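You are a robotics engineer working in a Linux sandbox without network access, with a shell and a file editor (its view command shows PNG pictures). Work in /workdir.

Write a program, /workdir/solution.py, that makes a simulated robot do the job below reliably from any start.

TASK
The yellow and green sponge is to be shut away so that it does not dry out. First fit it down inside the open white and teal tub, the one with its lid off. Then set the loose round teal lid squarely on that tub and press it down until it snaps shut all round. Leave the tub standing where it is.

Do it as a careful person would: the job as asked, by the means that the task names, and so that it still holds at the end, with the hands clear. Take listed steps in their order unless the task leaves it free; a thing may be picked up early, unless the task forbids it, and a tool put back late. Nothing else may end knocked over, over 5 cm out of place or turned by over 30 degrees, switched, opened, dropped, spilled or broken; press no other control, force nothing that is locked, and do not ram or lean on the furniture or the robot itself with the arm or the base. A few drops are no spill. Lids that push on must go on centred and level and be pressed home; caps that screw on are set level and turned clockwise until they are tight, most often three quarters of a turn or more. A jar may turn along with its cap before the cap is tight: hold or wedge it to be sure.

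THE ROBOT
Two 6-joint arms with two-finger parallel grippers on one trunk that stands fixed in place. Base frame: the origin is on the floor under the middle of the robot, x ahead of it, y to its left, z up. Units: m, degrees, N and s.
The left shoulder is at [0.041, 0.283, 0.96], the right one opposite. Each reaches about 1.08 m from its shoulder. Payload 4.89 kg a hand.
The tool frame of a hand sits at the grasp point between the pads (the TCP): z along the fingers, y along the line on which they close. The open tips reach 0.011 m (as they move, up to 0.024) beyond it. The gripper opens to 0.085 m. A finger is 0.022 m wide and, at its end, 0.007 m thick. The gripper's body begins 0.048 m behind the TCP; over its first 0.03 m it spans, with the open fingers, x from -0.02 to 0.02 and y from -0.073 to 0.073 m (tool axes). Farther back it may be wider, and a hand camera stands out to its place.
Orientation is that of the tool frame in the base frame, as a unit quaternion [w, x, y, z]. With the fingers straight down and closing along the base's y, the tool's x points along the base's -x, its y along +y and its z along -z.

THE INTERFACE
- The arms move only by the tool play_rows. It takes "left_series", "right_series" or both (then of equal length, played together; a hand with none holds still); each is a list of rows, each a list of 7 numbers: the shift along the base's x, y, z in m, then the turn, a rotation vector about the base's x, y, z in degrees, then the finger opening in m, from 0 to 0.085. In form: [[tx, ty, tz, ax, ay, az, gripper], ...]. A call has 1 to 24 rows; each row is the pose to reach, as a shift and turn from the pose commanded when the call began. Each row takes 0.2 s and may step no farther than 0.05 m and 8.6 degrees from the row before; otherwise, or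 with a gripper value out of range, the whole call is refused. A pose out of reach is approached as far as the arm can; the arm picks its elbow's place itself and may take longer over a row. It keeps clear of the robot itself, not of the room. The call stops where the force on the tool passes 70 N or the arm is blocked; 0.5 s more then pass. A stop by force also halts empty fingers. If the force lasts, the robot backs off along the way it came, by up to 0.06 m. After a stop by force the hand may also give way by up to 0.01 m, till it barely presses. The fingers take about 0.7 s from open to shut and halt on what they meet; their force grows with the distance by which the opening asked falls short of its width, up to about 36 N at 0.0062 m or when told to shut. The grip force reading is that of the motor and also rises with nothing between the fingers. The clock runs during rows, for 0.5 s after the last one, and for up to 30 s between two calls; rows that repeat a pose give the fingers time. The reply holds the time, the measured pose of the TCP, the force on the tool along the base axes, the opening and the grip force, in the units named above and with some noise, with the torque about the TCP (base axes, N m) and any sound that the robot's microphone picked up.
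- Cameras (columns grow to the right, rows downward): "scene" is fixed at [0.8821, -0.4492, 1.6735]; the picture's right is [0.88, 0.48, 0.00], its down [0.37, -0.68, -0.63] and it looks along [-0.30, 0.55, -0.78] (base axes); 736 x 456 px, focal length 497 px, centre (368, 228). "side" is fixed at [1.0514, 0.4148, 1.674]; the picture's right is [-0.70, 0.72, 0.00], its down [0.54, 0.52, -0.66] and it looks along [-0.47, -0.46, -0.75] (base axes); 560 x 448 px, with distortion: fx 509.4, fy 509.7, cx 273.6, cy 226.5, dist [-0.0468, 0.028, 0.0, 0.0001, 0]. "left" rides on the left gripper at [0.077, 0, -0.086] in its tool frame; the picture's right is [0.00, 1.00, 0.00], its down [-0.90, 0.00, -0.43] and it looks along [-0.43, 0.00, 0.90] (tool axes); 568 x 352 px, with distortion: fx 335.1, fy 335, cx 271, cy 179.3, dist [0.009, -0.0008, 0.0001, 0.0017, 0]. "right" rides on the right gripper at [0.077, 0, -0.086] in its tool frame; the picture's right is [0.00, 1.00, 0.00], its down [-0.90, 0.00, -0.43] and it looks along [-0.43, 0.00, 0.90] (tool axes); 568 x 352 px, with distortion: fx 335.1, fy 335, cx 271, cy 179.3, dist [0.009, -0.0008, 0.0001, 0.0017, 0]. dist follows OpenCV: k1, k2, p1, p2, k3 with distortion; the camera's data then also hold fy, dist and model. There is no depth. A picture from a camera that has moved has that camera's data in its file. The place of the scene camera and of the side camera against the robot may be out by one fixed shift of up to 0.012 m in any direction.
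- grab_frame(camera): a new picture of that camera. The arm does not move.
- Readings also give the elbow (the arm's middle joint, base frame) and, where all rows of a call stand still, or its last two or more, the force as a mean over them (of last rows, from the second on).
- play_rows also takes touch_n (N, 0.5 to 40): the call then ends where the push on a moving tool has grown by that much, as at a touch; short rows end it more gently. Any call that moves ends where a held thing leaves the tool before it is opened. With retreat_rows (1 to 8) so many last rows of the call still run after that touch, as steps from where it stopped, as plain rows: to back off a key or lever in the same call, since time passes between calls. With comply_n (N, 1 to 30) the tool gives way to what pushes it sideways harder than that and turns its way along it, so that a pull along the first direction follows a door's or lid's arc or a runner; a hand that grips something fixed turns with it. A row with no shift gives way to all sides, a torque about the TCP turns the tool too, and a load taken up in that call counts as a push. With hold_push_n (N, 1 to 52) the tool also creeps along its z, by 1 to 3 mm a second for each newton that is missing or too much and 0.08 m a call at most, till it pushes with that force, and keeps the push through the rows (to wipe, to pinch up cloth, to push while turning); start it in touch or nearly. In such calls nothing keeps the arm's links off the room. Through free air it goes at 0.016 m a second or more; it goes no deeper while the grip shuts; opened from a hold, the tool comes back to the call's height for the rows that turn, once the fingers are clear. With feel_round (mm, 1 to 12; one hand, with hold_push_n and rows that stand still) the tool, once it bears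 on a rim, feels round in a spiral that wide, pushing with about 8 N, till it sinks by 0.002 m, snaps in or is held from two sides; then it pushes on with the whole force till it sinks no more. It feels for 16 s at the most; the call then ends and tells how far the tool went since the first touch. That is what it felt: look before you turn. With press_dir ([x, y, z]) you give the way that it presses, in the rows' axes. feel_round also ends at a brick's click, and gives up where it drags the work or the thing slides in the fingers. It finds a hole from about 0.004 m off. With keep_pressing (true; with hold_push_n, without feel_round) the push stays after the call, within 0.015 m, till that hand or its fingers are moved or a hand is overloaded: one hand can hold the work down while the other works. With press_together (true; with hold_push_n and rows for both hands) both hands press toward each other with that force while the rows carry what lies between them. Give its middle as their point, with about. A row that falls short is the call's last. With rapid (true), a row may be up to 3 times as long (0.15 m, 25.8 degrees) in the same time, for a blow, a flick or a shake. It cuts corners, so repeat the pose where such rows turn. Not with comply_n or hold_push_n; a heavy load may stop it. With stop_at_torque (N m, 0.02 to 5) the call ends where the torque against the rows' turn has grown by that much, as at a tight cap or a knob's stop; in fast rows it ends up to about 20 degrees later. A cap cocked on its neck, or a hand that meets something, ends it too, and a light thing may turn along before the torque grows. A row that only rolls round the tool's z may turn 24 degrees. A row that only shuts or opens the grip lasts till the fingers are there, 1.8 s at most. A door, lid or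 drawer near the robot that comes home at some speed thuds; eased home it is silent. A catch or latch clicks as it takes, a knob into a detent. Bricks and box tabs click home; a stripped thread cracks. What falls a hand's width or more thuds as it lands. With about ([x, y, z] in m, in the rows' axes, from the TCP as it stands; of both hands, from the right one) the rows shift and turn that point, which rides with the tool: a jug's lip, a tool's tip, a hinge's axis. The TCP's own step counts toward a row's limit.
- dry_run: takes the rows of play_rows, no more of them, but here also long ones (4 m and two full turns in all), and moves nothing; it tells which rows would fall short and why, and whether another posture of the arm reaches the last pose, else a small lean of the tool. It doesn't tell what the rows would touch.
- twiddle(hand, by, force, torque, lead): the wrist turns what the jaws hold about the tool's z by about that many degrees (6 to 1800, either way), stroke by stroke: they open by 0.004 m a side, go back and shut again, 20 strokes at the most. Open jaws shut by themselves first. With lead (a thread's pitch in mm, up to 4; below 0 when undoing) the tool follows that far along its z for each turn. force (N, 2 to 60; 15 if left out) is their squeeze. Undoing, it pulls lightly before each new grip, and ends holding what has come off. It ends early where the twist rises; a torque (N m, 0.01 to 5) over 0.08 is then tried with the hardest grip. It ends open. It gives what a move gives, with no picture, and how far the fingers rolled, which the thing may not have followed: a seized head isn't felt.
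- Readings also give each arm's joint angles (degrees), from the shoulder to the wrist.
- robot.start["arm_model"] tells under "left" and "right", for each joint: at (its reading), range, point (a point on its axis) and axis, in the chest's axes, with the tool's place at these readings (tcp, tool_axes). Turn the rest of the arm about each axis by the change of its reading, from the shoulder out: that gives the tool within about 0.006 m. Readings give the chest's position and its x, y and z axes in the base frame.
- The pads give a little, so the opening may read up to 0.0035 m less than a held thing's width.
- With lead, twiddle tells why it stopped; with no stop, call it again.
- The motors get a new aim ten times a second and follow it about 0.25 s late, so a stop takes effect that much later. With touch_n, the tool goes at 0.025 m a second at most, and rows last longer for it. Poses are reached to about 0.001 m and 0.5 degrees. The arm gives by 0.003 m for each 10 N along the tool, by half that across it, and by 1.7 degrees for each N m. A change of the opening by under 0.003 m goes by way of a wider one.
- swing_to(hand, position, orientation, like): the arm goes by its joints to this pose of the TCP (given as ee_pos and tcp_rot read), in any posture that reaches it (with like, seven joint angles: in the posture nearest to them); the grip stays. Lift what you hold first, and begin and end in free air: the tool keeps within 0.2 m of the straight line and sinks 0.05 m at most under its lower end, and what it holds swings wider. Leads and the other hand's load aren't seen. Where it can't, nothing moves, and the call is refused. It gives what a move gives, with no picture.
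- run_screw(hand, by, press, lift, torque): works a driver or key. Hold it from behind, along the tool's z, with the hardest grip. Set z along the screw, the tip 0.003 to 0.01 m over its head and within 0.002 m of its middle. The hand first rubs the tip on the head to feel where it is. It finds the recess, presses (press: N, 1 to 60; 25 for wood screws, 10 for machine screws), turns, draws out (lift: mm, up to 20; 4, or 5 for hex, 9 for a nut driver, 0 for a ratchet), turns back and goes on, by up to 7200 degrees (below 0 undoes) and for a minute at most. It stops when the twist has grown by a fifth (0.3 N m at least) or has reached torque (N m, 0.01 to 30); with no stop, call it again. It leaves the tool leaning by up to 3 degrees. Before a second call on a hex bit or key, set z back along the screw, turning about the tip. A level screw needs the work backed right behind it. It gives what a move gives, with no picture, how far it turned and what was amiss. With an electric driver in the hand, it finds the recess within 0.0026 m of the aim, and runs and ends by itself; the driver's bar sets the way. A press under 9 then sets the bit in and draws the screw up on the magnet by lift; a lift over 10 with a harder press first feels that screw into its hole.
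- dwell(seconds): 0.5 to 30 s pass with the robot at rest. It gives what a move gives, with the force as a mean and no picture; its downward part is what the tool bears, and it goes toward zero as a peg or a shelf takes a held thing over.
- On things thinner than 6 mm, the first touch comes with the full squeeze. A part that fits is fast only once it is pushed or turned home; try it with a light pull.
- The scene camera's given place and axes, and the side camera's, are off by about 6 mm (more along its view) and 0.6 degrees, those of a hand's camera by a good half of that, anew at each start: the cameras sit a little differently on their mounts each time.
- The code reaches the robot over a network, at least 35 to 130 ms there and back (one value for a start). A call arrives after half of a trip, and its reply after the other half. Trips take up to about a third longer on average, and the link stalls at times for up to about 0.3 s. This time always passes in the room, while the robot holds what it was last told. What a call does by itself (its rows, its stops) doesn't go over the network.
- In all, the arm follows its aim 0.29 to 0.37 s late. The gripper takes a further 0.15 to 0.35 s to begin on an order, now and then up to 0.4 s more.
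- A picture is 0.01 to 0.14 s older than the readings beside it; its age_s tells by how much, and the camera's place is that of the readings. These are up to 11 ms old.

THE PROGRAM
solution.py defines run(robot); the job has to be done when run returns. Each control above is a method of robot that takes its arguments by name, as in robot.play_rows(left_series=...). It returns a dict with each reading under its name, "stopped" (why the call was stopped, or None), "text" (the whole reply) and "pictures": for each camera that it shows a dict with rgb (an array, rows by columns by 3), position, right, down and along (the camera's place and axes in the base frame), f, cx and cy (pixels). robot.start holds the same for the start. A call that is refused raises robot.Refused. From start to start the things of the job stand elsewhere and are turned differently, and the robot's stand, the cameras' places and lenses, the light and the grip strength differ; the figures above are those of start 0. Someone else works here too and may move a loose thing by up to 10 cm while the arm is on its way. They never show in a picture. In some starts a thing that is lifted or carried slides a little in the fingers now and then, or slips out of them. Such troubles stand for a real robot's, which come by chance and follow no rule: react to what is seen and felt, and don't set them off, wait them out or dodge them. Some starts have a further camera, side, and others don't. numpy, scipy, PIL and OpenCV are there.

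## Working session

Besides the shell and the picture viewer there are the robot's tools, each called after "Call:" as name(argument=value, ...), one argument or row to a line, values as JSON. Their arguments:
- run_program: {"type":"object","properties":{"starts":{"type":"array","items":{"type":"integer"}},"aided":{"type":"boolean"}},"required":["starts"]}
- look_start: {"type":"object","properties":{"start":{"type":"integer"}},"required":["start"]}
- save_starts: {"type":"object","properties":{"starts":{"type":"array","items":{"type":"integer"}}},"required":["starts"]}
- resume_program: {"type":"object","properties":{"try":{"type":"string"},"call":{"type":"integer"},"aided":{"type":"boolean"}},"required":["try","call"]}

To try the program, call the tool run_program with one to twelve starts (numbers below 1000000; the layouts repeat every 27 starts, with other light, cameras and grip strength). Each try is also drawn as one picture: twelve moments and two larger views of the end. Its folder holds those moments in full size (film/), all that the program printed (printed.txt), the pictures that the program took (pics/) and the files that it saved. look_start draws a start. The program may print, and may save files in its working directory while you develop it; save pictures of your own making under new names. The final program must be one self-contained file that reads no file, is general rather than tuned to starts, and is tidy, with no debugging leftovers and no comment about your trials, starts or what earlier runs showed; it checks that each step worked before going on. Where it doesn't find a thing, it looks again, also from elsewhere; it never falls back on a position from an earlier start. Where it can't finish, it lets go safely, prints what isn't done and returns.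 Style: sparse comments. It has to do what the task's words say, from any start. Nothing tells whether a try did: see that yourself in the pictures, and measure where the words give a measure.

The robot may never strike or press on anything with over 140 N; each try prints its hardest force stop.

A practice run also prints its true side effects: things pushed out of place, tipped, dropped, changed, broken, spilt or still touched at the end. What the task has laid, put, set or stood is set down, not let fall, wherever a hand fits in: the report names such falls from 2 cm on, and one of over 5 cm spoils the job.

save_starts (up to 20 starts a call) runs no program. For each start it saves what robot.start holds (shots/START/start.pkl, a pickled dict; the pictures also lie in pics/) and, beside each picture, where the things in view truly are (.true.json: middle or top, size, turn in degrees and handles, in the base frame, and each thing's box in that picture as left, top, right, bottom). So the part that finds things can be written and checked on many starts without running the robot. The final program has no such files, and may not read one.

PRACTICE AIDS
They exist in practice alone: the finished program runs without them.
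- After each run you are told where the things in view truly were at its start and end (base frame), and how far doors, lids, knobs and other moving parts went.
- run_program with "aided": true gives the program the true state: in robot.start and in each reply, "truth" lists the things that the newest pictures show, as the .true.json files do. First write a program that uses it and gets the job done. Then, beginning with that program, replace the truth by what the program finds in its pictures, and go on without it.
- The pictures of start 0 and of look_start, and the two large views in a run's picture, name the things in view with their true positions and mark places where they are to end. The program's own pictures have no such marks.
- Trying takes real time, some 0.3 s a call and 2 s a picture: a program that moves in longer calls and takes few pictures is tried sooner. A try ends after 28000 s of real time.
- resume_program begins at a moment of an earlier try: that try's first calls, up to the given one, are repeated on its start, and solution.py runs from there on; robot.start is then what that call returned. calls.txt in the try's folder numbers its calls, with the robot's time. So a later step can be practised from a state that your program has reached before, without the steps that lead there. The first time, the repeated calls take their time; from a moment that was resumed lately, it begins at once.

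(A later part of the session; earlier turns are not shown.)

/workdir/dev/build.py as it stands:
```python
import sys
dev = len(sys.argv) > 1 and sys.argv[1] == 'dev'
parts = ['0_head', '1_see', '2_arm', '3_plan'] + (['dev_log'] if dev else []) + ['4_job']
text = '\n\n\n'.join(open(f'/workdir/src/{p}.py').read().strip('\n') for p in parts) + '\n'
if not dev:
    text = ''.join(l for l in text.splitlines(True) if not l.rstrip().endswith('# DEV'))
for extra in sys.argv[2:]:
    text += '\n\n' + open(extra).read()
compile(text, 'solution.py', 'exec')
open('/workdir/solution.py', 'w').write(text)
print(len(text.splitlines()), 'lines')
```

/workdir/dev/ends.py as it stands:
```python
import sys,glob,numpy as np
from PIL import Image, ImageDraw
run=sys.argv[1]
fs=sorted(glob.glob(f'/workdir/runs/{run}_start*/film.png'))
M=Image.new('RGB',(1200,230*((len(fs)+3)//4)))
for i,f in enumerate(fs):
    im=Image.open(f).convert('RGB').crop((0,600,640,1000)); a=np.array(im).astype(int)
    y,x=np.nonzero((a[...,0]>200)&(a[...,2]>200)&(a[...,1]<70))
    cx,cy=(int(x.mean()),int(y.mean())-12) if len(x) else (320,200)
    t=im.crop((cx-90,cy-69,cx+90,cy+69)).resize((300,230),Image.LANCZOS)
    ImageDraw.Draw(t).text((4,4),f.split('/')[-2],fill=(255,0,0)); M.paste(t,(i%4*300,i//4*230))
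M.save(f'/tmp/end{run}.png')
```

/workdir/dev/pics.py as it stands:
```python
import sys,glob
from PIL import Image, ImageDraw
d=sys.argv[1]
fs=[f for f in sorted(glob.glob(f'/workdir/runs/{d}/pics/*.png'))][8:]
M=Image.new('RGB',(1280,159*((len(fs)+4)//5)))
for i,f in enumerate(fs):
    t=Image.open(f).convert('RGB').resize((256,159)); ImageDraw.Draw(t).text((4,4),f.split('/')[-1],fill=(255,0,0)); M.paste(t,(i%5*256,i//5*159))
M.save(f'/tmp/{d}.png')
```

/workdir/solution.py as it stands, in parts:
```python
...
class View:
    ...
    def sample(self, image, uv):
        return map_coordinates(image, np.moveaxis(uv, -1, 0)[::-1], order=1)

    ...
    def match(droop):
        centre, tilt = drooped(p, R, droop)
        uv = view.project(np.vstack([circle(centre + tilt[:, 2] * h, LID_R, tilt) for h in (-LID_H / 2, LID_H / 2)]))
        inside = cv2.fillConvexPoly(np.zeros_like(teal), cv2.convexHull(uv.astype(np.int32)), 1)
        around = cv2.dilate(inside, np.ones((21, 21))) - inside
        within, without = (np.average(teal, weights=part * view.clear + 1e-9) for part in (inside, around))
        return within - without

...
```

```bash
cd /workdir && for d in runs/051_*; do echo $d short=$(grep -c "out of reach" $d/log.txt) trouble=$(grep -c "^trouble" $d/log.txt) plans=$(grep -c "^plan" $d/log.txt) nudges=$(grep -c "^nudge" $d/log.txt); done | grep -v "short=0 trouble=0 plans=1 nudges=1"; sed -n '/SHOVED/,/^mouth/p' runs/050_start1/log.txt | cut -c1-250 | head -60
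```

```text
SHOVED tub [ 0.0073 -0.0641  0.    ]
  #17 44.6 r 10  [0.8214, -0.2473, 1.004] F [-0.8, 1.4, 0.1] w 0.0853 0.0 q4=83  sponge[0.896, -0.232, 0.874] er tub[0.871, -0.102, 0.921]
  #18 look right
  sponge [ 0.8958 -0.2307  0.8727] 53.51312444767789 [0. 0. 1.] 0.9427121877670288
plan ('right', np.float64(12.024771065077093), 50.0) 24.99999999999999 False
  #19 46.8 l 3  [0.5009, 0.3584, 1.1873] F [-0.4, -0.3, 0.6] w 0.0851 0.1 q4=90  sponge[0.896, -0.232, 0.874] er tub[0.871, -0.102, 0.921]
  #20 51.7 l 21  [0.8623, 0.095, 1.1] F [0.2, 0.5, 0.5] w 0.0851 0.1 q4=39  sponge[0.896, -0.232, 0.874] er tub[0.871, -0.102, 0.921] lid[0.82, 0.2, 0.863]
  #21 54.2 r 9  [0.8502, -0.2914, 0.9632] F [0.1, -0.4, 0.4] w 0.0853 0.0 q4=45  sponge[0.896, -0.232, 0.874] er tub[0.871, -0.102, 0.921] lid[0.82, 0.2, 0.863]
  #22 55.7 r 4  [0.851, -0.2918, 0.9379] F [-0.1, -0.5, -1.0] w 0.0853 0.1 q4=45  sponge[0.896, -0.232, 0.874] er tub[0.871, -0.102, 0.921] lid[0.82, 0.2, 0.863]
  #23 look right
  sponge [ 0.8964 -0.2298  0.8727] 53.66047863200538 [0. 0. 1.] 0.9433133006095886
  #24 57.4 r 5  [0.8561, -0.2831, 0.9102] F [-0.3, 0.1, 0.7] w 0.0853 0.0 q4=45  sponge[0.896, -0.232, 0.874] er tub[0.871, -0.102, 0.921] lid[0.82, 0.2, 0.863]
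  #25 59.9 r 9 {'touch_n': 5} [0.8714, -0.263, 0.8827] F [-0.7, 0.2, 0.4] w 0.0853 0.1 q4=46  sponge[0.896, -0.232, 0.874] er tub[0.871, -0.102, 0.921] lid[0.82, 0.2, 0.863]
  #26 63.1 r 5  [0.8706, -0.2634, 0.8843] F [-0.4, -2.0, 4.4] w 0.0337 8.3 q4=46  sponge[0.898, -0.227, 0.874] er tub[0.871, -0.102, 0.921] lid[0.82, 0.2, 0.863]
  #27 65.0 r 6  [0.8714, -0.2634, 0.9234] F [0.8, -1.4, -0.5] w 0.0332 7.0 q4=46  sponge[0.899, -0.226, 0.908] er tub[0.871, -0.102, 0.921] lid[0.82, 0.2, 0.863] INHAND [18  0 46]
  #28 67.3 r 8  [0.8721, -0.2649, 1.1235] F [0.1, 0.8, 0.1] w 0.0332 7.0 q4=46  sponge[0.9, -0.228, 1.108] er tub[0.871, -0.102, 0.921] lid[0.82, 0.2, 0.863] INHAND [18  0 46]
  #29 72.7 r 24  [0.8798, -0.049, 1.091] F [-1.4, 0.6, 0.5] w 0.0332 7.5 q4=82  sponge[0.881, -0.041, 1.043] er tub[0.871, -0.102, 0.921] lid[0.82, 0.2, 0.863] INHAND [18  0 45]
  #30 74.8 r 7  [0.874, -0.0265, 1.0922] F [-0.2, 0.7, 0.1] w 0.0332 6.9 q4=85  sponge[0.877, -0.025, 1.044] er tub[0.871, -0.102, 0.921] lid[0.82, 0.2, 0.863] INHAND [18  0 45]
  #31 look left
  rim [ 0.8556 -0.0423  0.9822] 0.4444444444444444
  rim [ 1.0408 -0.0719  0.9822] 0.5416666666666666
  rim [ 0.9486 -0.1139  0.9823] 0.5
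  rim [ 0.7861 -0.044   0.9822] 0.4583333333333333
  #32 78.2 l 9  [0.8069, 0.062, 1.0728] F [-0.5, -0.7, 0.2] w 0.0851 0.1 q4=52  sponge[0.877, -0.026, 1.044] er tub[0.871, -0.102, 0.921] lid[0.82, 0.2, 0.863] INHAND [18 -1 45]
  #33 look left
  rim [ 0.8666 -0.0361  0.9823] 0.4305555555555556
  rim [ 1.0101 -0.0286  0.9822] 0.5694444444444444
  rim [ 0.8554 -0.0668  0.9822] 0.375
  rim [ 0.9229 -0.028   0.9822] 0.5
  #34 84.5 l 24  [0.6013, 0.2188, 1.249] F [0.1, -0.1, 0.2] w 0.0851 0.1 q4=90  sponge[0.877, -0.026, 1.044] er tub[0.871, -0.102, 0.921] lid[0.82, 0.2, 0.863] INHAND [18 -1 45]
  #35 85.7 l 3  [0.5995, 0.2198, 1.2496] F [0.3, 0.2, -0.8] w 0.0851 0.1 q4=90  sponge[0.877, -0.026, 1.044] er tub[0.871, -0.102, 0.921] lid[0.82, 0.2, 0.863] INHAND [18 -1 45]
  #36 look scene
  #37 look side
  #38 look left
trouble Trouble('the left arm found no free way') 
  #39 89.0 l 9  [0.5007, 0.3602, 1.1899] F [-0.3, -0.3, 0.9] w 0.0851 0.0 q4=90  sponge[0.877, -0.026, 1.044] er tub[0.871, -0.102, 0.921] lid[0.82, 0.2, 0.863] INHAND [18 -1 45]
  #40 94.5 r 24  [0.8778, -0.2407, 1.1162] F [-1.2, 0.5, 0.2] w 0.0332 7.1 q4=50  sponge[0.901, -0.202, 1.097] er tub[0.871, -0.102, 0.921] INHAND [17  0 46]
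  #41 96.2 r 5  [0.8718, -0.2624, 1.1221] F [0.1, 0.4, 0.6] w 0.0332 7.0 q4=47  sponge[0.9, -0.226, 1.106] er tub[0.871, -0.102, 0.921] INHAND [18  1 46]
  #42 98.8 r 10  [0.8716, -0.2641, 0.9243] F [-0.7, 0.4, 0.8] w 0.0332 7.1 q4=46  sponge[0.899, -0.227, 0.908] er tub[0.871, -0.102, 0.921] INHAND [17  0 46]
  #43 102.5 r 15 {'touch_n': 4} [0.8713, -0.2621, 0.8857] F [-0.2, -0.4, 2.5] w 0.0335 7.3 q4=46  sponge[0.899, -0.225, 0.874] er tub[0.871, -0.102, 0.921] INHAND [21  0 43]
  #44 105.7 r 6  [0.8713, -0.2613, 0.8846] F [0.1, -0.4, 0.0] w 0.0852 0.1 q4=46  sponge[0.895, -0.228, 0.874] er tub[0.871, -0.102, 0.921] INHAND [18 -1 38]
  #45 107.8 r 7  [0.8511, -0.2899, 0.9231] F [0.3, -0.9, -0.5] w 0.0852 0.1 q4=45  sponge[0.895, -0.228, 0.874] er tub[0.871, -0.102, 0.921]
  #46 109.1 r 3  [0.8526, -0.29, 0.9626] F [0.1, 0.3, 0.3] w 0.0852 0.1 q4=45  sponge[0.895, -0.228, 0.874] er tub[0.871, -0.102, 0.921]
  #47 114.5 r 24  [0.5092, -0.3594, 1.1864] F [0.0, -0.9, -0.3] w 0.0852 0.0 q4=89  sponge[0.895, -0.228, 0.874] er tub[0.871, -0.102, 0.921]
  #48 116.0 r 4  [0.5, -0.3594, 1.1894] F [0.9, 0.1, -0.4] w 0.0852 0.0 q4=89  sponge[0.895, -0.228, 0.874] er tub[0.871, -0.102, 0.921]
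  #49 120.7 r 20  [0.8369, -0.045, 1.1207] F [-0.3, 0.9, -0.2] w 0.0852 0.1 q4=88  sponge[0.895, -0.228, 0.874] er tub[0.871, -0.102, 0.921] lid[0.82, 0.2, 0.863]
  #50 look right
  rim [ 0.8759 -0.0231  0.9822] 0.2777777777777778
  rim [ 0.8714 -0.1027  0.9823] 0.9444444444444444
mouth 0.0 0.001713
```

```bash
cd /workdir && python3 dev/build.py && grep -cE "DEV|NOTE|LOG|truth|open\(|pickle" solution.py; awk 'length>120' solution.py | wc -l; diff dev/final_v3.py solution.py; cp solution.py dev/final_v4.py; rm -rf src_v4; cp -r src src_v4; python3 - <<'E'
import os,re,random
used={int(m.group(1)) for d in os.listdir('runs') if (m:=re.match(r'\d+_start(\d+)$',d))}
random.seed(78)
out=[]
L=list(range(27)); random.shuffle(L)
for l in L+[16]+random.sample(range(27),8):
    while True:
        s=27*random.randrange(200,37000)+l
        if s not in used and s not in out: break
    out.append(s)
for i in range(3): print(out[12*i:12*i+12])
E
```

```text
1504 lines
0
0
24c24,25
< MOST_DROOP = 25
---
> # Degrees: the most that the pinched lid may hang down, and the most that the wrist bends clear of the gripper.
> MOST_DROOP, MOST_BEND = 25, 143
467c468
<                 bent = q[2] > 14 and 25 < (-q[4] if flipped else q[4]) < 155
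---
>                 bent = q[2] > 14 and 25 < (-q[4] if flipped else q[4]) < MOST_BEND
554c555
<         return not self.reply['stopped']
---
>         return not self.reply['stopped'] and 'out of reach' not in self.reply['text']
557c558
<         """Pass through the poses, one a row. False if something stopped the move."""
---
>         """Pass through the poses, one a row. False if the move was stopped or fell short."""
623a625
>         self.unreached = {h: [] for h in HANDS}
645,646c647,649
<         """Whether all these postures exist and keep the given gaps."""
<         return all(q is not None and np.all(self.gaps(hand, q, opening, skip) > (worktop, tub)) for q in qs)
---
>         """Whether all these postures exist, keep the given gaps and are unlike any that the arm failed to reach."""
>         return all(q is not None and np.all(self.gaps(hand, q, opening, skip) > (worktop, tub))
>                    and all(np.abs(q - k).max() > 8 for k in self.unreached[hand]) for q in qs)
715a719
>             self.unreached[hand].append(q)
1490c1494
<         for last_try in (False, True):
---
>         for last_try in (False, False, True):
[263321, 934210, 460208, 301716, 890614, 695909, 152152, 903119, 8195, 201020, 816671, 651021]
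[408051, 770332, 157345, 733038, 728917, 342912, 237118, 16606, 667912, 560906, 960384, 979164]
[541164, 220434, 982367, 897280, 105706, 370932, 708288, 283962, 7909, 45229, 196196, 790272]
```

Call:
run_program(
  starts=[263321,934210,460208,301716,890614,695909,152152,903119,8195,201020,816671,651021],
)

```text
start 263321: the program ran to its end; ended at 248 s after 117 calls; force stops 0; side effects: none; picture: runs/052_start263321/film.png
truly, at the start (base frame, m): sponge middle [0.803, -0.368, 0.874]; stain powder tub middle [0.768, -0.17, 0.921], turned -141.0 degrees
truly, at the end (base frame, m): sponge middle [0.756, -0.177, 0.909]; stain powder tub middle [0.767, -0.173, 0.921], turned -142.0 degrees; lid middle [0.767, -0.173, 0.982], turned -126.0 degrees
truly, parts that move: top drawer slides from 0 (shut) to 440 (open) mm: 0 at the start, 0 to 0 on the way, 0 at the end; second drawer slides from 0 (shut) to 440 (open) mm: 0 at the start, 0 to 0 on the way, 0 at the end; right cupboard door turns from 0 (shut) to 95 (open) degrees: 0 at the start, 0 to 0 on the way, 0 at the end
The sponge is in the tub and the lid has snapped shut.

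start 934210: the program ran to its end; ended at 265 s after 121 calls; force stops 0; side effects: none; picture: runs/052_start934210/film.png
truly, at the start (base frame, m): sponge middle [0.866, -0.474, 0.874]; stain powder tub middle [0.945, -0.091, 0.921], turned 27.0 degrees
truly, at the end (base frame, m): sponge middle [0.933, -0.094, 0.909]; stain powder tub middle [0.941, -0.093, 0.921], turned 27.0 degrees
truly, parts that move: top drawer slides from 0 (shut) to 440 (open) mm: 0 at the start, 0 to 0 on the way, 0 at the end; second drawer slides from 0 (shut) to 440 (open) mm: 0 at the start, 0 to 0 on the way, 0 at the end; right cupboard door turns from 0 (shut) to 95 (open) degrees: 0 at the start, 0 to 0 on the way, 0 at the end
The sponge is in the tub and the lid has snapped shut.

start 460208: the program ran to its end; ended at 299 s after 142 calls; force stops 0; side effects: none; picture: runs/052_start460208/film.png
truly, at the start (base frame, m): sponge middle [0.905, -0.262, 0.874]; stain powder tub middle [0.889, -0.08, 0.921], turned 50.0 degrees
truly, at the end (base frame, m): sponge middle [0.875, -0.088, 0.909]; stain powder tub middle [0.885, -0.085, 0.921], turned 52.0 degrees
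truly, parts that move: top drawer slides from 0 (shut) to 440 (open) mm: 0 at the start, 0 to 0 on the way, 0 at the end; second drawer slides from 0 (shut) to 440 (open) mm: 0 at the start, 0 to 0 on the way, 0 at the end; right cupboard door turns from 0 (shut) to 95 (open) degrees: 0 at the start, 0 to 0 on the way, 0 at the end
The sponge is in the tub and the lid has snapped shut.

start 301716: the program ran to its end; ended at 267 s after 117 calls; force stops 0; side effects: none; picture: runs/052_start301716/film.png
truly, at the start (base frame, m): sponge middle [0.706, -0.201, 0.874]; stain powder tub middle [0.83, 0.093, 0.921], turned 129.0 degrees
truly, at the end (base frame, m): sponge middle [0.824, 0.084, 0.909]; stain powder tub middle [0.83, 0.09, 0.921], turned 128.0 degrees
truly, parts that move: top drawer slides from 0 (shut) to 440 (open) mm: 0 at the start, 0 to 0 on the way, 0 at the end; right cupboard door turns from 0 (shut) to 95 (open) degrees: 0 at the start, 0 to 0 on the way, 0 at the end
The sponge is in the tub and the lid has snapped shut.

start 890614: the program ran to its end; ended at 264 s after 118 calls; force stops 0; side effects: none; picture: runs/052_start890614/film.png
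truly, at the start (base frame, m): sponge middle [0.796, -0.255, 0.874]; stain powder tub middle [0.786, 0.02, 0.921], turned 87.0 degrees
truly, at the end (base frame, m): sponge middle [0.788, 0.013, 0.909]; stain powder tub middle [0.788, 0.021, 0.921], turned 89.0 degrees
truly, parts that move: top drawer slides from 0 (shut) to 440 (open) mm: 0 at the start, 0 to 0 on the way, 0 at the end; right cupboard door turns from 0 (shut) to 95 (open) degrees: 0 at the start, 0 to 0 on the way, 0 at the end
The sponge is in the tub and the lid has snapped shut.

start 695909: the program ran to its end; ended at 309 s after 134 calls; force stops 0; side effects: none; picture: runs/052_start695909/film.png
truly, at the start (base frame, m): sponge middle [0.913, -0.165, 0.874]; stain powder tub middle [0.841, 0.048, 0.921], turned 100.0 degrees
truly, at the end (base frame, m): sponge middle [0.831, 0.051, 0.91]; stain powder tub middle [0.84, 0.046, 0.921], turned 99.0 degrees
truly, parts that move: top drawer slides from 0 (shut) to 440 (open) mm: 0 at the start, 0 to 0 on the way, 0 at the end; right cupboard door turns from 0 (shut) to 95 (open) degrees: 0 at the start, 0 to 0 on the way, 0 at the end
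The sponge is in the tub and the lid has snapped shut.

start 152152: the program ran to its end; ended at 265 s after 117 calls; force stops 0; side effects: none; picture: runs/052_start152152/film.png
truly, at the start (base frame, m): sponge middle [0.909, -0.138, 0.874]; stain powder tub middle [0.776, 0.083, 0.921], turned -44.0 degrees
truly, at the end (base frame, m): sponge middle [0.777, 0.075, 0.91]; stain powder tub middle [0.776, 0.081, 0.921], turned -44.0 degrees; lid middle [0.776, 0.081, 0.982], turned -115.0 degrees
truly, parts that move: top drawer slides from 0 (shut) to 440 (open) mm: 0 at the start, 0 to 0 on the way, 0 at the end; right cupboard door turns from 0 (shut) to 95 (open) degrees: 0 at the start, 0 to 0 on the way, 0 at the end
The sponge is in the tub and the lid has snapped shut.

start 903119: the program ran to its end; ended at 263 s after 117 calls; force stops 0; side effects: none; picture: runs/052_start903119/film.png
truly, at the start (base frame, m): sponge middle [0.731, -0.208, 0.874]; stain powder tub middle [0.87, 0.009, 0.921], turned -143.0 degrees
truly, at the end (base frame, m): sponge middle [0.86, 0.0, 0.909]; stain powder tub middle [0.868, 0.007, 0.921], turned -142.0 degrees
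truly, parts that move: top drawer slides from 0 (shut) to 440 (open) mm: 0 at the start, 0 to 0 on the way, 0 at the end; second drawer slides from 0 (shut) to 440 (open) mm: 0 at the start, 0 to 0 on the way, 0 at the end; right cupboard door turns from 0 (shut) to 95 (open) degrees: 0 at the start, 0 to 0 on the way, 0 at the end
The sponge is in the tub and the lid has snapped shut.

start 8195: the program ran to its end; ended at 260 s after 114 calls; force stops 0; side effects: none; picture: runs/052_start8195/film.png
truly, at the start (base frame, m): sponge middle [0.847, -0.164, 0.874]; stain powder tub middle [0.808, 0.068, 0.921], turned 46.0 degrees
truly, at the end (base frame, m): sponge middle [0.795, 0.062, 0.909]; stain powder tub middle [0.806, 0.066, 0.921], turned 45.0 degrees
truly, parts that move: top drawer slides from 0 (shut) to 440 (open) mm: 0 at the start, 0 to 0 on the way, 0 at the end; right cupboard door turns from 0 (shut) to 95 (open) degrees: 0 at the start, 0 to 0 on the way, 0 at the end
The sponge is in the tub and the lid has snapped shut.

start 201020: the program ran to its end; ended at 255 s after 115 calls; force stops 0; side effects: none; picture: runs/052_start201020/film.png
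truly, at the start (base frame, m): sponge middle [0.763, -0.29, 0.874]; stain powder tub middle [0.82, 0.023, 0.921], turned 57.0 degrees
truly, at the end (base frame, m): sponge middle [0.804, 0.024, 0.91]; stain powder tub middle [0.815, 0.024, 0.921], turned 59.0 degrees
truly, parts that move: top drawer slides from 0 (shut) to 440 (open) mm: 0 at the start, 0 to 0 on the way, 0 at the end; right cupboard door turns from 0 (shut) to 95 (open) degrees: 0 at the start, 0 to 0 on the way, 0 at the end
The sponge is in the tub and the lid has snapped shut.

start 816671: the program ran to its end; ended at 265 s after 118 calls; force stops 0; side effects: none; picture: runs/052_start816671/film.png
truly, at the start (base frame, m): sponge middle [0.963, -0.112, 0.874]; stain powder tub middle [0.928, 0.112, 0.921], turned -8.0 degrees
truly, at the end (base frame, m): sponge middle [0.938, 0.115, 0.909]; stain powder tub middle [0.929, 0.111, 0.921], turned -7.0 degrees
truly, parts that move: top drawer slides from 0 (shut) to 440 (open) mm: 0 at the start, 0 to 0 on the way, 0 at the end; right cupboard door turns from 0 (shut) to 95 (open) degrees: 0 at the start, 0 to 0 on the way, 0 at the end
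The sponge is in the tub and the lid has snapped shut.

start 651021: the program ran to its end; ended at 270 s after 116 calls; force stops 0; side effects: none; picture: runs/052_start651021/film.png
truly, at the start (base frame, m): sponge middle [0.8, -0.111, 0.874]; stain powder tub middle [0.79, 0.054, 0.921], turned 136.0 degrees
truly, at the end (base frame, m): sponge middle [0.782, 0.047, 0.909]; stain powder tub middle [0.79, 0.055, 0.921], turned 135.0 degrees
truly, parts that move: top drawer slides from 0 (shut) to 440 (open) mm: 0 at the start, 0 to 0 on the way, 0 at the end; right cupboard door turns from 0 (shut) to 95 (open) degrees: 0 at the start, 0 to 0 on the way, 0 at the end
The sponge is in the tub and the lid has snapped shut.
```

Call:
run_program(
  starts=[408051,770332,157345,733038,728917,342912,237118,16606,667912,560906,960384,979164],
)

```text
start 408051: the program ran to its end; ended at 262 s after 121 calls; force stops 0; side effects: none; picture: runs/053_start408051/film.png
truly, at the start (base frame, m): sponge middle [0.868, -0.094, 0.874]; stain powder tub middle [0.735, 0.004, 0.921], turned 56.0 degrees
truly, at the end (base frame, m): sponge middle [0.729, -0.006, 0.909]; stain powder tub middle [0.736, 0.003, 0.921], turned 57.0 degrees
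truly, parts that move: top drawer slides from 0 (shut) to 440 (open) mm: 0 at the start, 0 to 0 on the way, 0 at the end; second drawer slides from 0 (shut) to 440 (open) mm: 0 at the start, 0 to 0 on the way, 0 at the end; right cupboard door turns from 0 (shut) to 95 (open) degrees: 0 at the start, 0 to 0 on the way, 0 at the end
The sponge is in the tub and the lid has snapped shut.

start 770332: the program ran to its end; ended at 254 s after 115 calls; force stops 0; side effects: none; picture: runs/053_start770332/film.png
truly, at the start (base frame, m): sponge middle [0.918, -0.225, 0.874]; stain powder tub middle [0.879, -0.059, 0.921], turned -55.0 degrees
truly, at the end (base frame, m): sponge middle [0.872, -0.062, 0.909]; stain powder tub middle [0.878, -0.061, 0.921], turned -55.0 degrees
truly, parts that move: top drawer slides from 0 (shut) to 440 (open) mm: 0 at the start, 0 to 0 on the way, 0 at the end; second drawer slides from 0 (shut) to 440 (open) mm: 0 at the start, 0 to 0 on the way, 0 at the end; right cupboard door turns from 0 (shut) to 95 (open) degrees: 0 at the start, 0 to 0 on the way, 0 at the end
The sponge is in the tub and the lid has snapped shut.

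start 157345: the program ran to its end; ended at 268 s after 118 calls; force stops 0; side effects: none; picture: runs/053_start157345/film.png
truly, at the start (base frame, m): sponge middle [0.839, -0.155, 0.874]; stain powder tub middle [0.847, 0.066, 0.921], turned 69.0 degrees; lid middle [0.77, 0.25, 0.863], turned -90.0 degrees
truly, at the end (base frame, m): sponge middle [0.834, 0.062, 0.909]; stain powder tub middle [0.843, 0.065, 0.921], turned 67.0 degrees
truly, parts that move: top drawer slides from 0 (shut) to 440 (open) mm: 0 at the start, 0 to 0 on the way, 0 at the end; right cupboard door turns from 0 (shut) to 95 (open) degrees: 0 at the start, 0 to 0 on the way, 0 at the end
The sponge is in the tub and the lid has snapped shut.

start 733038: the program ran to its end; ended at 262 s after 118 calls; force stops 0; side effects: none; picture: runs/053_start733038/film.png
truly, at the start (base frame, m): sponge middle [0.697, -0.12, 0.874]; stain powder tub middle [0.778, 0.031, 0.921], turned 75.0 degrees; lid middle [0.77, 0.2, 0.863], turned -90.0 degrees
truly, at the end (base frame, m): sponge middle [0.766, 0.022, 0.909]; stain powder tub middle [0.778, 0.027, 0.921], turned 74.0 degrees
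truly, parts that move: top drawer slides from 0 (shut) to 440 (open) mm: 0 at the start, 0 to 0 on the way, 0 at the end; second drawer slides from 0 (shut) to 440 (open) mm: 0 at the start, 0 to 0 on the way, 0 at the end; right cupboard door turns from 0 (shut) to 95 (open) degrees: 0 at the start, 0 to 0 on the way, 0 at the end
The sponge is in the tub and the lid has snapped shut.

start 728917: the program ran to its end; ended at 269 s after 115 calls; force stops 0; side effects: none; picture: runs/053_start728917/film.png
truly, at the start (base frame, m): sponge middle [0.769, -0.196, 0.874]; stain powder tub middle [0.827, 0.066, 0.921], turned -78.0 degrees
truly, at the end (base frame, m): sponge middle [0.82, 0.061, 0.909]; stain powder tub middle [0.827, 0.061, 0.921], turned -79.0 degrees
truly, parts that move: top drawer slides from 0 (shut) to 440 (open) mm: 0 at the start, 0 to 0 on the way, 0 at the end; right cupboard door turns from 0 (shut) to 95 (open) degrees: 0 at the start, 0 to 0 on the way, 0 at the end
The sponge is in the tub and the lid has snapped shut.

start 342912: the program ran to its end; ended at 256 s after 116 calls; force stops 0; side effects: none; picture: runs/053_start342912/film.png
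truly, at the start (base frame, m): sponge middle [0.712, -0.135, 0.874]; stain powder tub middle [0.703, 0.108, 0.921], turned -77.0 degrees
truly, at the end (base frame, m): sponge middle [0.691, 0.102, 0.909]; stain powder tub middle [0.702, 0.105, 0.921], turned -79.0 degrees; lid middle [0.702, 0.105, 0.982], turned -121.0 degrees
truly, parts that move: top drawer slides from 0 (shut) to 440 (open) mm: 0 at the start, 0 to 0 on the way, 0 at the end; second drawer slides from 0 (shut) to 440 (open) mm: 0 at the start, 0 to 0 on the way, 0 at the end; right cupboard door turns from 0 (shut) to 95 (open) degrees: 0 at the start, 0 to 0 on the way, 0 at the end
The sponge is in the tub and the lid has snapped shut.

start 237118: the program ran to its end; ended at 297 s after 136 calls; force stops 0; side effects: none; picture: runs/053_start237118/film.png
truly, at the start (base frame, m): sponge middle [0.924, -0.208, 0.874]; stain powder tub middle [0.87, -0.04, 0.921], turned 2.0 degrees
truly, at the end (base frame, m): sponge middle [0.859, -0.044, 0.909]; stain powder tub middle [0.869, -0.043, 0.921], turned 3.0 degrees
truly, parts that move: top drawer slides from 0 (shut) to 440 (open) mm: 0 at the start, 0 to 0 on the way, 0 at the end; second drawer slides from 0 (shut) to 440 (open) mm: 0 at the start, 0 to 0 on the way, 0 at the end; right cupboard door turns from 0 (shut) to 95 (open) degrees: 0 at the start, 0 to 0 on the way, 0 at the end
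The sponge is in the tub and the lid has snapped shut.

start 16606: the program ran to its end; ended at 244 s after 113 calls; force stops 0; side effects: none; picture: runs/053_start16606/film.png
truly, at the start (base frame, m): sponge middle [0.896, -0.232, 0.874]; stain powder tub middle [0.863, -0.033, 0.921], turned -112.0 degrees
truly, at the end (base frame, m): sponge middle [0.852, -0.043, 0.909]; stain powder tub middle [0.861, -0.038, 0.921], turned -114.0 degrees
truly, parts that move: top drawer slides from 0 (shut) to 440 (open) mm: 0 at the start, 0 to 0 on the way, 0 at the end; second drawer slides from 0 (shut) to 440 (open) mm: 0 at the start, 0 to 0 on the way, 0 at the end; right cupboard door turns from 0 (shut) to 95 (open) degrees: 0 at the start, 0 to 0 on the way, 0 at the end
The sponge is in the tub and the lid has snapped shut.

start 667912: the program ran to its end; ended at 255 s after 116 calls; force stops 0; side effects: none; picture: runs/053_start667912/film.png
truly, at the start (base frame, m): sponge middle [0.727, -0.149, 0.874]; stain powder tub middle [0.723, 0.055, 0.921], turned 30.0 degrees
truly, at the end (base frame, m): sponge middle [0.709, 0.045, 0.909]; stain powder tub middle [0.721, 0.05, 0.921], turned 29.0 degrees; lid middle [0.721, 0.05, 0.982], turned -119.0 degrees
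truly, parts that move: top drawer slides from 0 (shut) to 440 (open) mm: 0 at the start, 0 to 0 on the way, 0 at the end; right cupboard door turns from 0 (shut) to 95 (open) degrees: 0 at the start, 0 to 0 on the way, 0 at the end
The sponge is in the tub and the lid has snapped shut.

start 560906: the program ran to its end; ended at 256 s after 115 calls; force stops 0; side effects: none; picture: runs/053_start560906/film.png
truly, at the start (base frame, m): sponge middle [0.743, -0.255, 0.874]; stain powder tub middle [0.895, -0.036, 0.921], turned 144.0 degrees
truly, at the end (base frame, m): sponge middle [0.885, -0.044, 0.909]; stain powder tub middle [0.895, -0.039, 0.921], turned 145.0 degrees
truly, parts that move: top drawer slides from 0 (shut) to 440 (open) mm: 0 at the start, 0 to 0 on the way, 0 at the end; second drawer slides from 0 (shut) to 440 (open) mm: 0 at the start, 0 to 0 on the way, 0 at the end; right cupboard door turns from 0 (shut) to 95 (open) degrees: 0 at the start, 0 to 0 on the way, 0 at the end
The sponge is in the tub and the lid has snapped shut.

start 960384: the program ran to its end; ended at 264 s after 118 calls; force stops 0; side effects: none; picture: runs/053_start960384/film.png
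truly, at the start (base frame, m): sponge middle [0.846, -0.383, 0.874]; stain powder tub middle [0.75, 0.03, 0.921], turned 132.0 degrees
truly, at the end (base frame, m): sponge middle [0.738, 0.021, 0.909]; stain powder tub middle [0.749, 0.028, 0.921], turned 133.0 degrees
truly, parts that move: top drawer slides from 0 (shut) to 440 (open) mm: 0 at the start, 0 to 0 on the way, 0 at the end; right cupboard door turns from 0 (shut) to 95 (open) degrees: 0 at the start, 0 to 0 on the way, 0 at the end
The sponge is in the tub and the lid has snapped shut.

start 979164: the program ran to its end; ended at 292 s after 124 calls; force stops 0; side effects: none; picture: runs/053_start979164/film.png
truly, at the start (base frame, m): sponge middle [0.825, -0.27, 0.874]; stain powder tub middle [0.895, 0.02, 0.921], turned -117.0 degrees
truly, at the end (base frame, m): sponge middle [0.886, 0.027, 0.909]; stain powder tub middle [0.894, 0.02, 0.921], turned -118.0 degrees
truly, parts that move: top drawer slides from 0 (shut) to 440 (open) mm: 0 at the start, 0 to 0 on the way, 0 at the end; right cupboard door turns from 0 (shut) to 95 (open) degrees: 0 at the start, 0 to 0 on the way, 0 at the end
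The sponge is in the tub and the lid has snapped shut.
```

Call:
run_program(
  starts=[541164,220434,982367,897280,105706,370932,708288,283962,7909,45229,196196,790272],
)

```text
start 541164: the program ran to its end; ended at 254 s after 115 calls; force stops 0; side effects: none; picture: runs/054_start541164/film.png
truly, at the start (base frame, m): sponge middle [0.821, -0.33, 0.874]; stain powder tub middle [0.894, -0.056, 0.921], turned -81.0 degrees
truly, at the end (base frame, m): sponge middle [0.89, -0.058, 0.909]; stain powder tub middle [0.896, -0.059, 0.921], turned -81.0 degrees
truly, parts that move: top drawer slides from 0 (shut) to 440 (open) mm: 0 at the start, 0 to 0 on the way, 0 at the end; second drawer slides from 0 (shut) to 440 (open) mm: 0 at the start, 0 to 0 on the way, 0 at the end; right cupboard door turns from 0 (shut) to 95 (open) degrees: 0 at the start, 0 to 0 on the way, 0 at the end
The sponge is in the tub and the lid has snapped shut.

start 220434: the program ran to its end; ended at 256 s after 113 calls; force stops 0; side effects: none; picture: runs/054_start220434/film.png
truly, at the start (base frame, m): sponge middle [0.813, -0.227, 0.874]; stain powder tub middle [0.886, -0.095, 0.921], turned -107.0 degrees
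truly, at the end (base frame, m): sponge middle [0.877, -0.099, 0.909]; stain powder tub middle [0.884, -0.095, 0.921], turned -105.0 degrees
truly, parts that move: top drawer slides from 0 (shut) to 440 (open) mm: 0 at the start, 0 to 0 on the way, 0 at the end; second drawer slides from 0 (shut) to 440 (open) mm: 0 at the start, 0 to 0 on the way, 0 at the end; right cupboard door turns from 0 (shut) to 95 (open) degrees: 0 at the start, 0 to 0 on the way, 0 at the end
The sponge is in the tub and the lid has snapped shut.

start 982367: the program ran to its end; ended at 247 s after 111 calls; force stops 0; side effects: none; picture: runs/054_start982367/film.png
truly, at the start (base frame, m): sponge middle [0.832, -0.41, 0.874]; stain powder tub middle [0.781, -0.026, 0.921], turned -104.0 degrees
truly, at the end (base frame, m): sponge middle [0.772, -0.034, 0.909]; stain powder tub middle [0.779, -0.031, 0.921], turned -103.0 degrees
truly, parts that move: top drawer slides from 0 (shut) to 440 (open) mm: 0 at the start, 0 to 0 on the way, 0 at the end; second drawer slides from 0 (shut) to 440 (open) mm: 0 at the start, 0 to 0 on the way, 0 at the end; right cupboard door turns from 0 (shut) to 95 (open) degrees: 0 at the start, 0 to 0 on the way, 0 at the end
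The sponge is in the tub and the lid has snapped shut.

start 897280: the program ran to its end; ended at 267 s after 115 calls; force stops 0; side effects: none; picture: runs/054_start897280/film.png
truly, at the start (base frame, m): sponge middle [0.839, -0.155, 0.874]; stain powder tub middle [0.847, 0.066, 0.921], turned 69.0 degrees; lid middle [0.77, 0.25, 0.863], turned -90.0 degrees
truly, at the end (base frame, m): sponge middle [0.839, 0.068, 0.909]; stain powder tub middle [0.847, 0.065, 0.921], turned 68.0 degrees
truly, parts that move: top drawer slides from 0 (shut) to 440 (open) mm: 0 at the start, 0 to 0 on the way, 0 at the end; right cupboard door turns from 0 (shut) to 95 (open) degrees: 0 at the start, 0 to 0 on the way, 0 at the end
The sponge is in the tub and the lid has snapped shut.

start 105706: the program ran to its end; ended at 249 s after 116 calls; force stops 0; side effects: none; picture: runs/054_start105706/film.png
truly, at the start (base frame, m): sponge middle [0.896, -0.232, 0.874]; stain powder tub middle [0.863, -0.033, 0.921], turned -112.0 degrees
truly, at the end (base frame, m): sponge middle [0.851, -0.043, 0.909]; stain powder tub middle [0.863, -0.037, 0.921], turned -113.0 degrees
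truly, parts that move: top drawer slides from 0 (shut) to 440 (open) mm: 0 at the start, 0 to 0 on the way, 0 at the end; second drawer slides from 0 (shut) to 440 (open) mm: 0 at the start, 0 to 0 on the way, 0 at the end; right cupboard door turns from 0 (shut) to 95 (open) degrees: 0 at the start, 0 to 0 on the way, 0 at the end
The sponge is in the tub and the lid has snapped shut.

start 370932: the program ran to its end; ended at 257 s after 116 calls; force stops 0; side effects: none; picture: runs/054_start370932/film.png
truly, at the start (base frame, m): sponge middle [0.813, -0.227, 0.874]; stain powder tub middle [0.886, -0.095, 0.921], turned -107.0 degrees
truly, at the end (base frame, m): sponge middle [0.874, -0.103, 0.909]; stain powder tub middle [0.884, -0.097, 0.921], turned -106.0 degrees
truly, parts that move: top drawer slides from 0 (shut) to 440 (open) mm: 0 at the start, 0 to 0 on the way, 0 at the end; second drawer slides from 0 (shut) to 440 (open) mm: 0 at the start, 0 to 0 on the way, 0 at the end; right cupboard door turns from 0 (shut) to 95 (open) degrees: 0 at the start, 0 to 0 on the way, 0 at the end
The sponge is in the tub and the lid has snapped shut.

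start 708288: the program ran to its end; ended at 252 s after 116 calls; force stops 0; side effects: none; picture: runs/054_start708288/film.png
truly, at the start (base frame, m): sponge middle [0.8, -0.111, 0.874]; stain powder tub middle [0.79, 0.054, 0.921], turned 136.0 degrees
truly, at the end (base frame, m): sponge middle [0.776, 0.046, 0.909]; stain powder tub middle [0.787, 0.054, 0.921], turned 135.0 degrees
truly, parts that move: top drawer slides from 0 (shut) to 440 (open) mm: 0 at the start, 0 to 0 on the way, 0 at the end; right cupboard door turns from 0 (shut) to 95 (open) degrees: 0 at the start, 0 to 0 on the way, 0 at the end
The sponge is in the tub and the lid has snapped shut.

start 283962: the program ran to its end; ended at 257 s after 115 calls; force stops 0; side effects: none; picture: runs/054_start283962/film.png
truly, at the start (base frame, m): sponge middle [0.821, -0.33, 0.874]; stain powder tub middle [0.894, -0.056, 0.921], turned -81.0 degrees
truly, at the end (base frame, m): sponge middle [0.883, -0.06, 0.909]; stain powder tub middle [0.892, -0.058, 0.921], turned -79.0 degrees
truly, parts that move: top drawer slides from 0 (shut) to 440 (open) mm: 0 at the start, 0 to 0 on the way, 0 at the end; second drawer slides from 0 (shut) to 440 (open) mm: 0 at the start, 0 to 0 on the way, 0 at the end; right cupboard door turns from 0 (shut) to 95 (open) degrees: 0 at the start, 0 to 0 on the way, 0 at the end
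The sponge is in the tub and the lid has snapped shut.

start 7909: the program ran to its end; ended at 254 s after 115 calls; force stops 0; side effects: none; picture: runs/054_start7909/film.png
truly, at the start (base frame, m): sponge middle [0.769, -0.196, 0.874]; stain powder tub middle [0.827, 0.066, 0.921], turned -78.0 degrees; lid middle [0.77, 0.25, 0.863], turned -90.0 degrees
truly, at the end (base frame, m): sponge middle [0.819, 0.061, 0.909]; stain powder tub middle [0.827, 0.063, 0.921], turned -79.0 degrees
truly, parts that move: top drawer slides from 0 (shut) to 440 (open) mm: 0 at the start, 0 to 0 on the way, 0 at the end; right cupboard door turns from 0 (shut) to 95 (open) degrees: 0 at the start, 0 to 0 on the way, 0 at the end
The sponge is in the tub and the lid has snapped shut.

start 45229: the program ran to its end; ended at 290 s after 131 calls; force stops 0; side effects: none; picture: runs/054_start45229/film.png
truly, at the start (base frame, m): sponge middle [0.924, -0.208, 0.874]; stain powder tub middle [0.87, -0.04, 0.921], turned 2.0 degrees
truly, at the end (base frame, m): sponge middle [0.862, -0.042, 0.909]; stain powder tub middle [0.869, -0.04, 0.921], turned 3.0 degrees
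truly, parts that move: top drawer slides from 0 (shut) to 440 (open) mm: 0 at the start, 0 to 0 on the way, 0 at the end; second drawer slides from 0 (shut) to 440 (open) mm: 0 at the start, 0 to 0 on the way, 0 at the end; right cupboard door turns from 0 (shut) to 95 (open) degrees: 0 at the start, 0 to 0 on the way, 0 at the end
The sponge is in the tub and the lid has snapped shut.

start 196196: the program ran to its end; ended at 261 s after 114 calls; force stops 0; side effects: none; picture: runs/054_start196196/film.png
truly, at the start (base frame, m): sponge middle [0.847, -0.164, 0.874]; stain powder tub middle [0.808, 0.068, 0.921], turned 46.0 degrees
truly, at the end (base frame, m): sponge middle [0.796, 0.059, 0.909]; stain powder tub middle [0.807, 0.066, 0.921], turned 46.0 degrees
truly, parts that move: top drawer slides from 0 (shut) to 440 (open) mm: 0 at the start, 0 to 0 on the way, 0 at the end; right cupboard door turns from 0 (shut) to 95 (open) degrees: 0 at the start, 0 to 0 on the way, 0 at the end
The sponge is in the tub and the lid has snapped shut.

start 790272: the program ran to its end; ended at 288 s after 122 calls; force stops 0; side effects: none; picture: runs/054_start790272/film.png
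truly, at the start (base frame, m): sponge middle [0.825, -0.27, 0.874]; stain powder tub middle [0.895, 0.02, 0.921], turned -117.0 degrees
truly, at the end (base frame, m): sponge middle [0.887, 0.03, 0.909]; stain powder tub middle [0.894, 0.023, 0.921], turned -118.0 degrees
truly, parts that move: top drawer slides from 0 (shut) to 440 (open) mm: 0 at the start, 0 to 0 on the way, 0 at the end; right cupboard door turns from 0 (shut) to 95 (open) degrees: 0 at the start, 0 to 0 on the way, 0 at the end
The sponge is in the tub and the lid has snapped shut.
```

```bash
cd /workdir && for r in 052 053 054; do python3 dev/held.py $r; python3 dev/ends.py $r; done; cmp solution.py dev/final_v4.py && echo same; python3 dev/pics.py 052_start460208; python3 dev/pics.py 052_start695909
```

```text
052_start152152 pictures 24 droops [3, 3]
052_start201020 pictures 24 droops [3, 3]
052_start263321 pictures 24 droops [21, 12]
052_start301716 pictures 24 droops [0, 0]
052_start460208 pictures 28 droops [3, 0]
052_start651021 pictures 24 droops [9, 6]
052_start695909 pictures 27 droops [3, 3, 3, 3]
052_start816671 pictures 24 droops [0, 0]
052_start8195 pictures 24 droops [6, 6]
052_start890614 pictures 24 droops [6, 6]
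052_start903119 pictures 24 droops [6, 6]
052_start934210 pictures 25 droops [6, 6]
053_start157345 pictures 24 droops [3, 3]
053_start16606 pictures 24 droops [6, 6]
053_start237118 pictures 26 droops [6, 6]
053_start342912 pictures 24 droops [0, 0]
053_start408051 pictures 24 droops [3, 3]
053_start560906 pictures 24 droops [6, 6]
053_start667912 pictures 24 droops [0, 0]
053_start728917 pictures 24 droops [3, 3]
053_start733038 pictures 24 droops [3, 3]
053_start770332 pictures 24 droops [6, 6]
053_start960384 pictures 24 droops [0, 0]
053_start979164 pictures 24 droops [18, 18]
054_start105706 pictures 24 droops [9, 9]
054_start196196 pictures 24 droops [0, 0]
054_start220434 pictures 24 droops [0, 3]
054_start283962 pictures 24 droops [0, 0]
054_start370932 pictures 24 droops [0, 0]
054_start45229 pictures 26 droops [3, 3]
054_start541164 pictures 24 droops [3, 3]
054_start708288 pictures 24 droops [3, 0]
054_start790272 pictures 24 droops [3, 3]
054_start7909 pictures 24 droops [0, 0]
054_start897280 pictures 24 droops [0, 0]
054_start982367 pictures 24 droops [6, 6]
same
```

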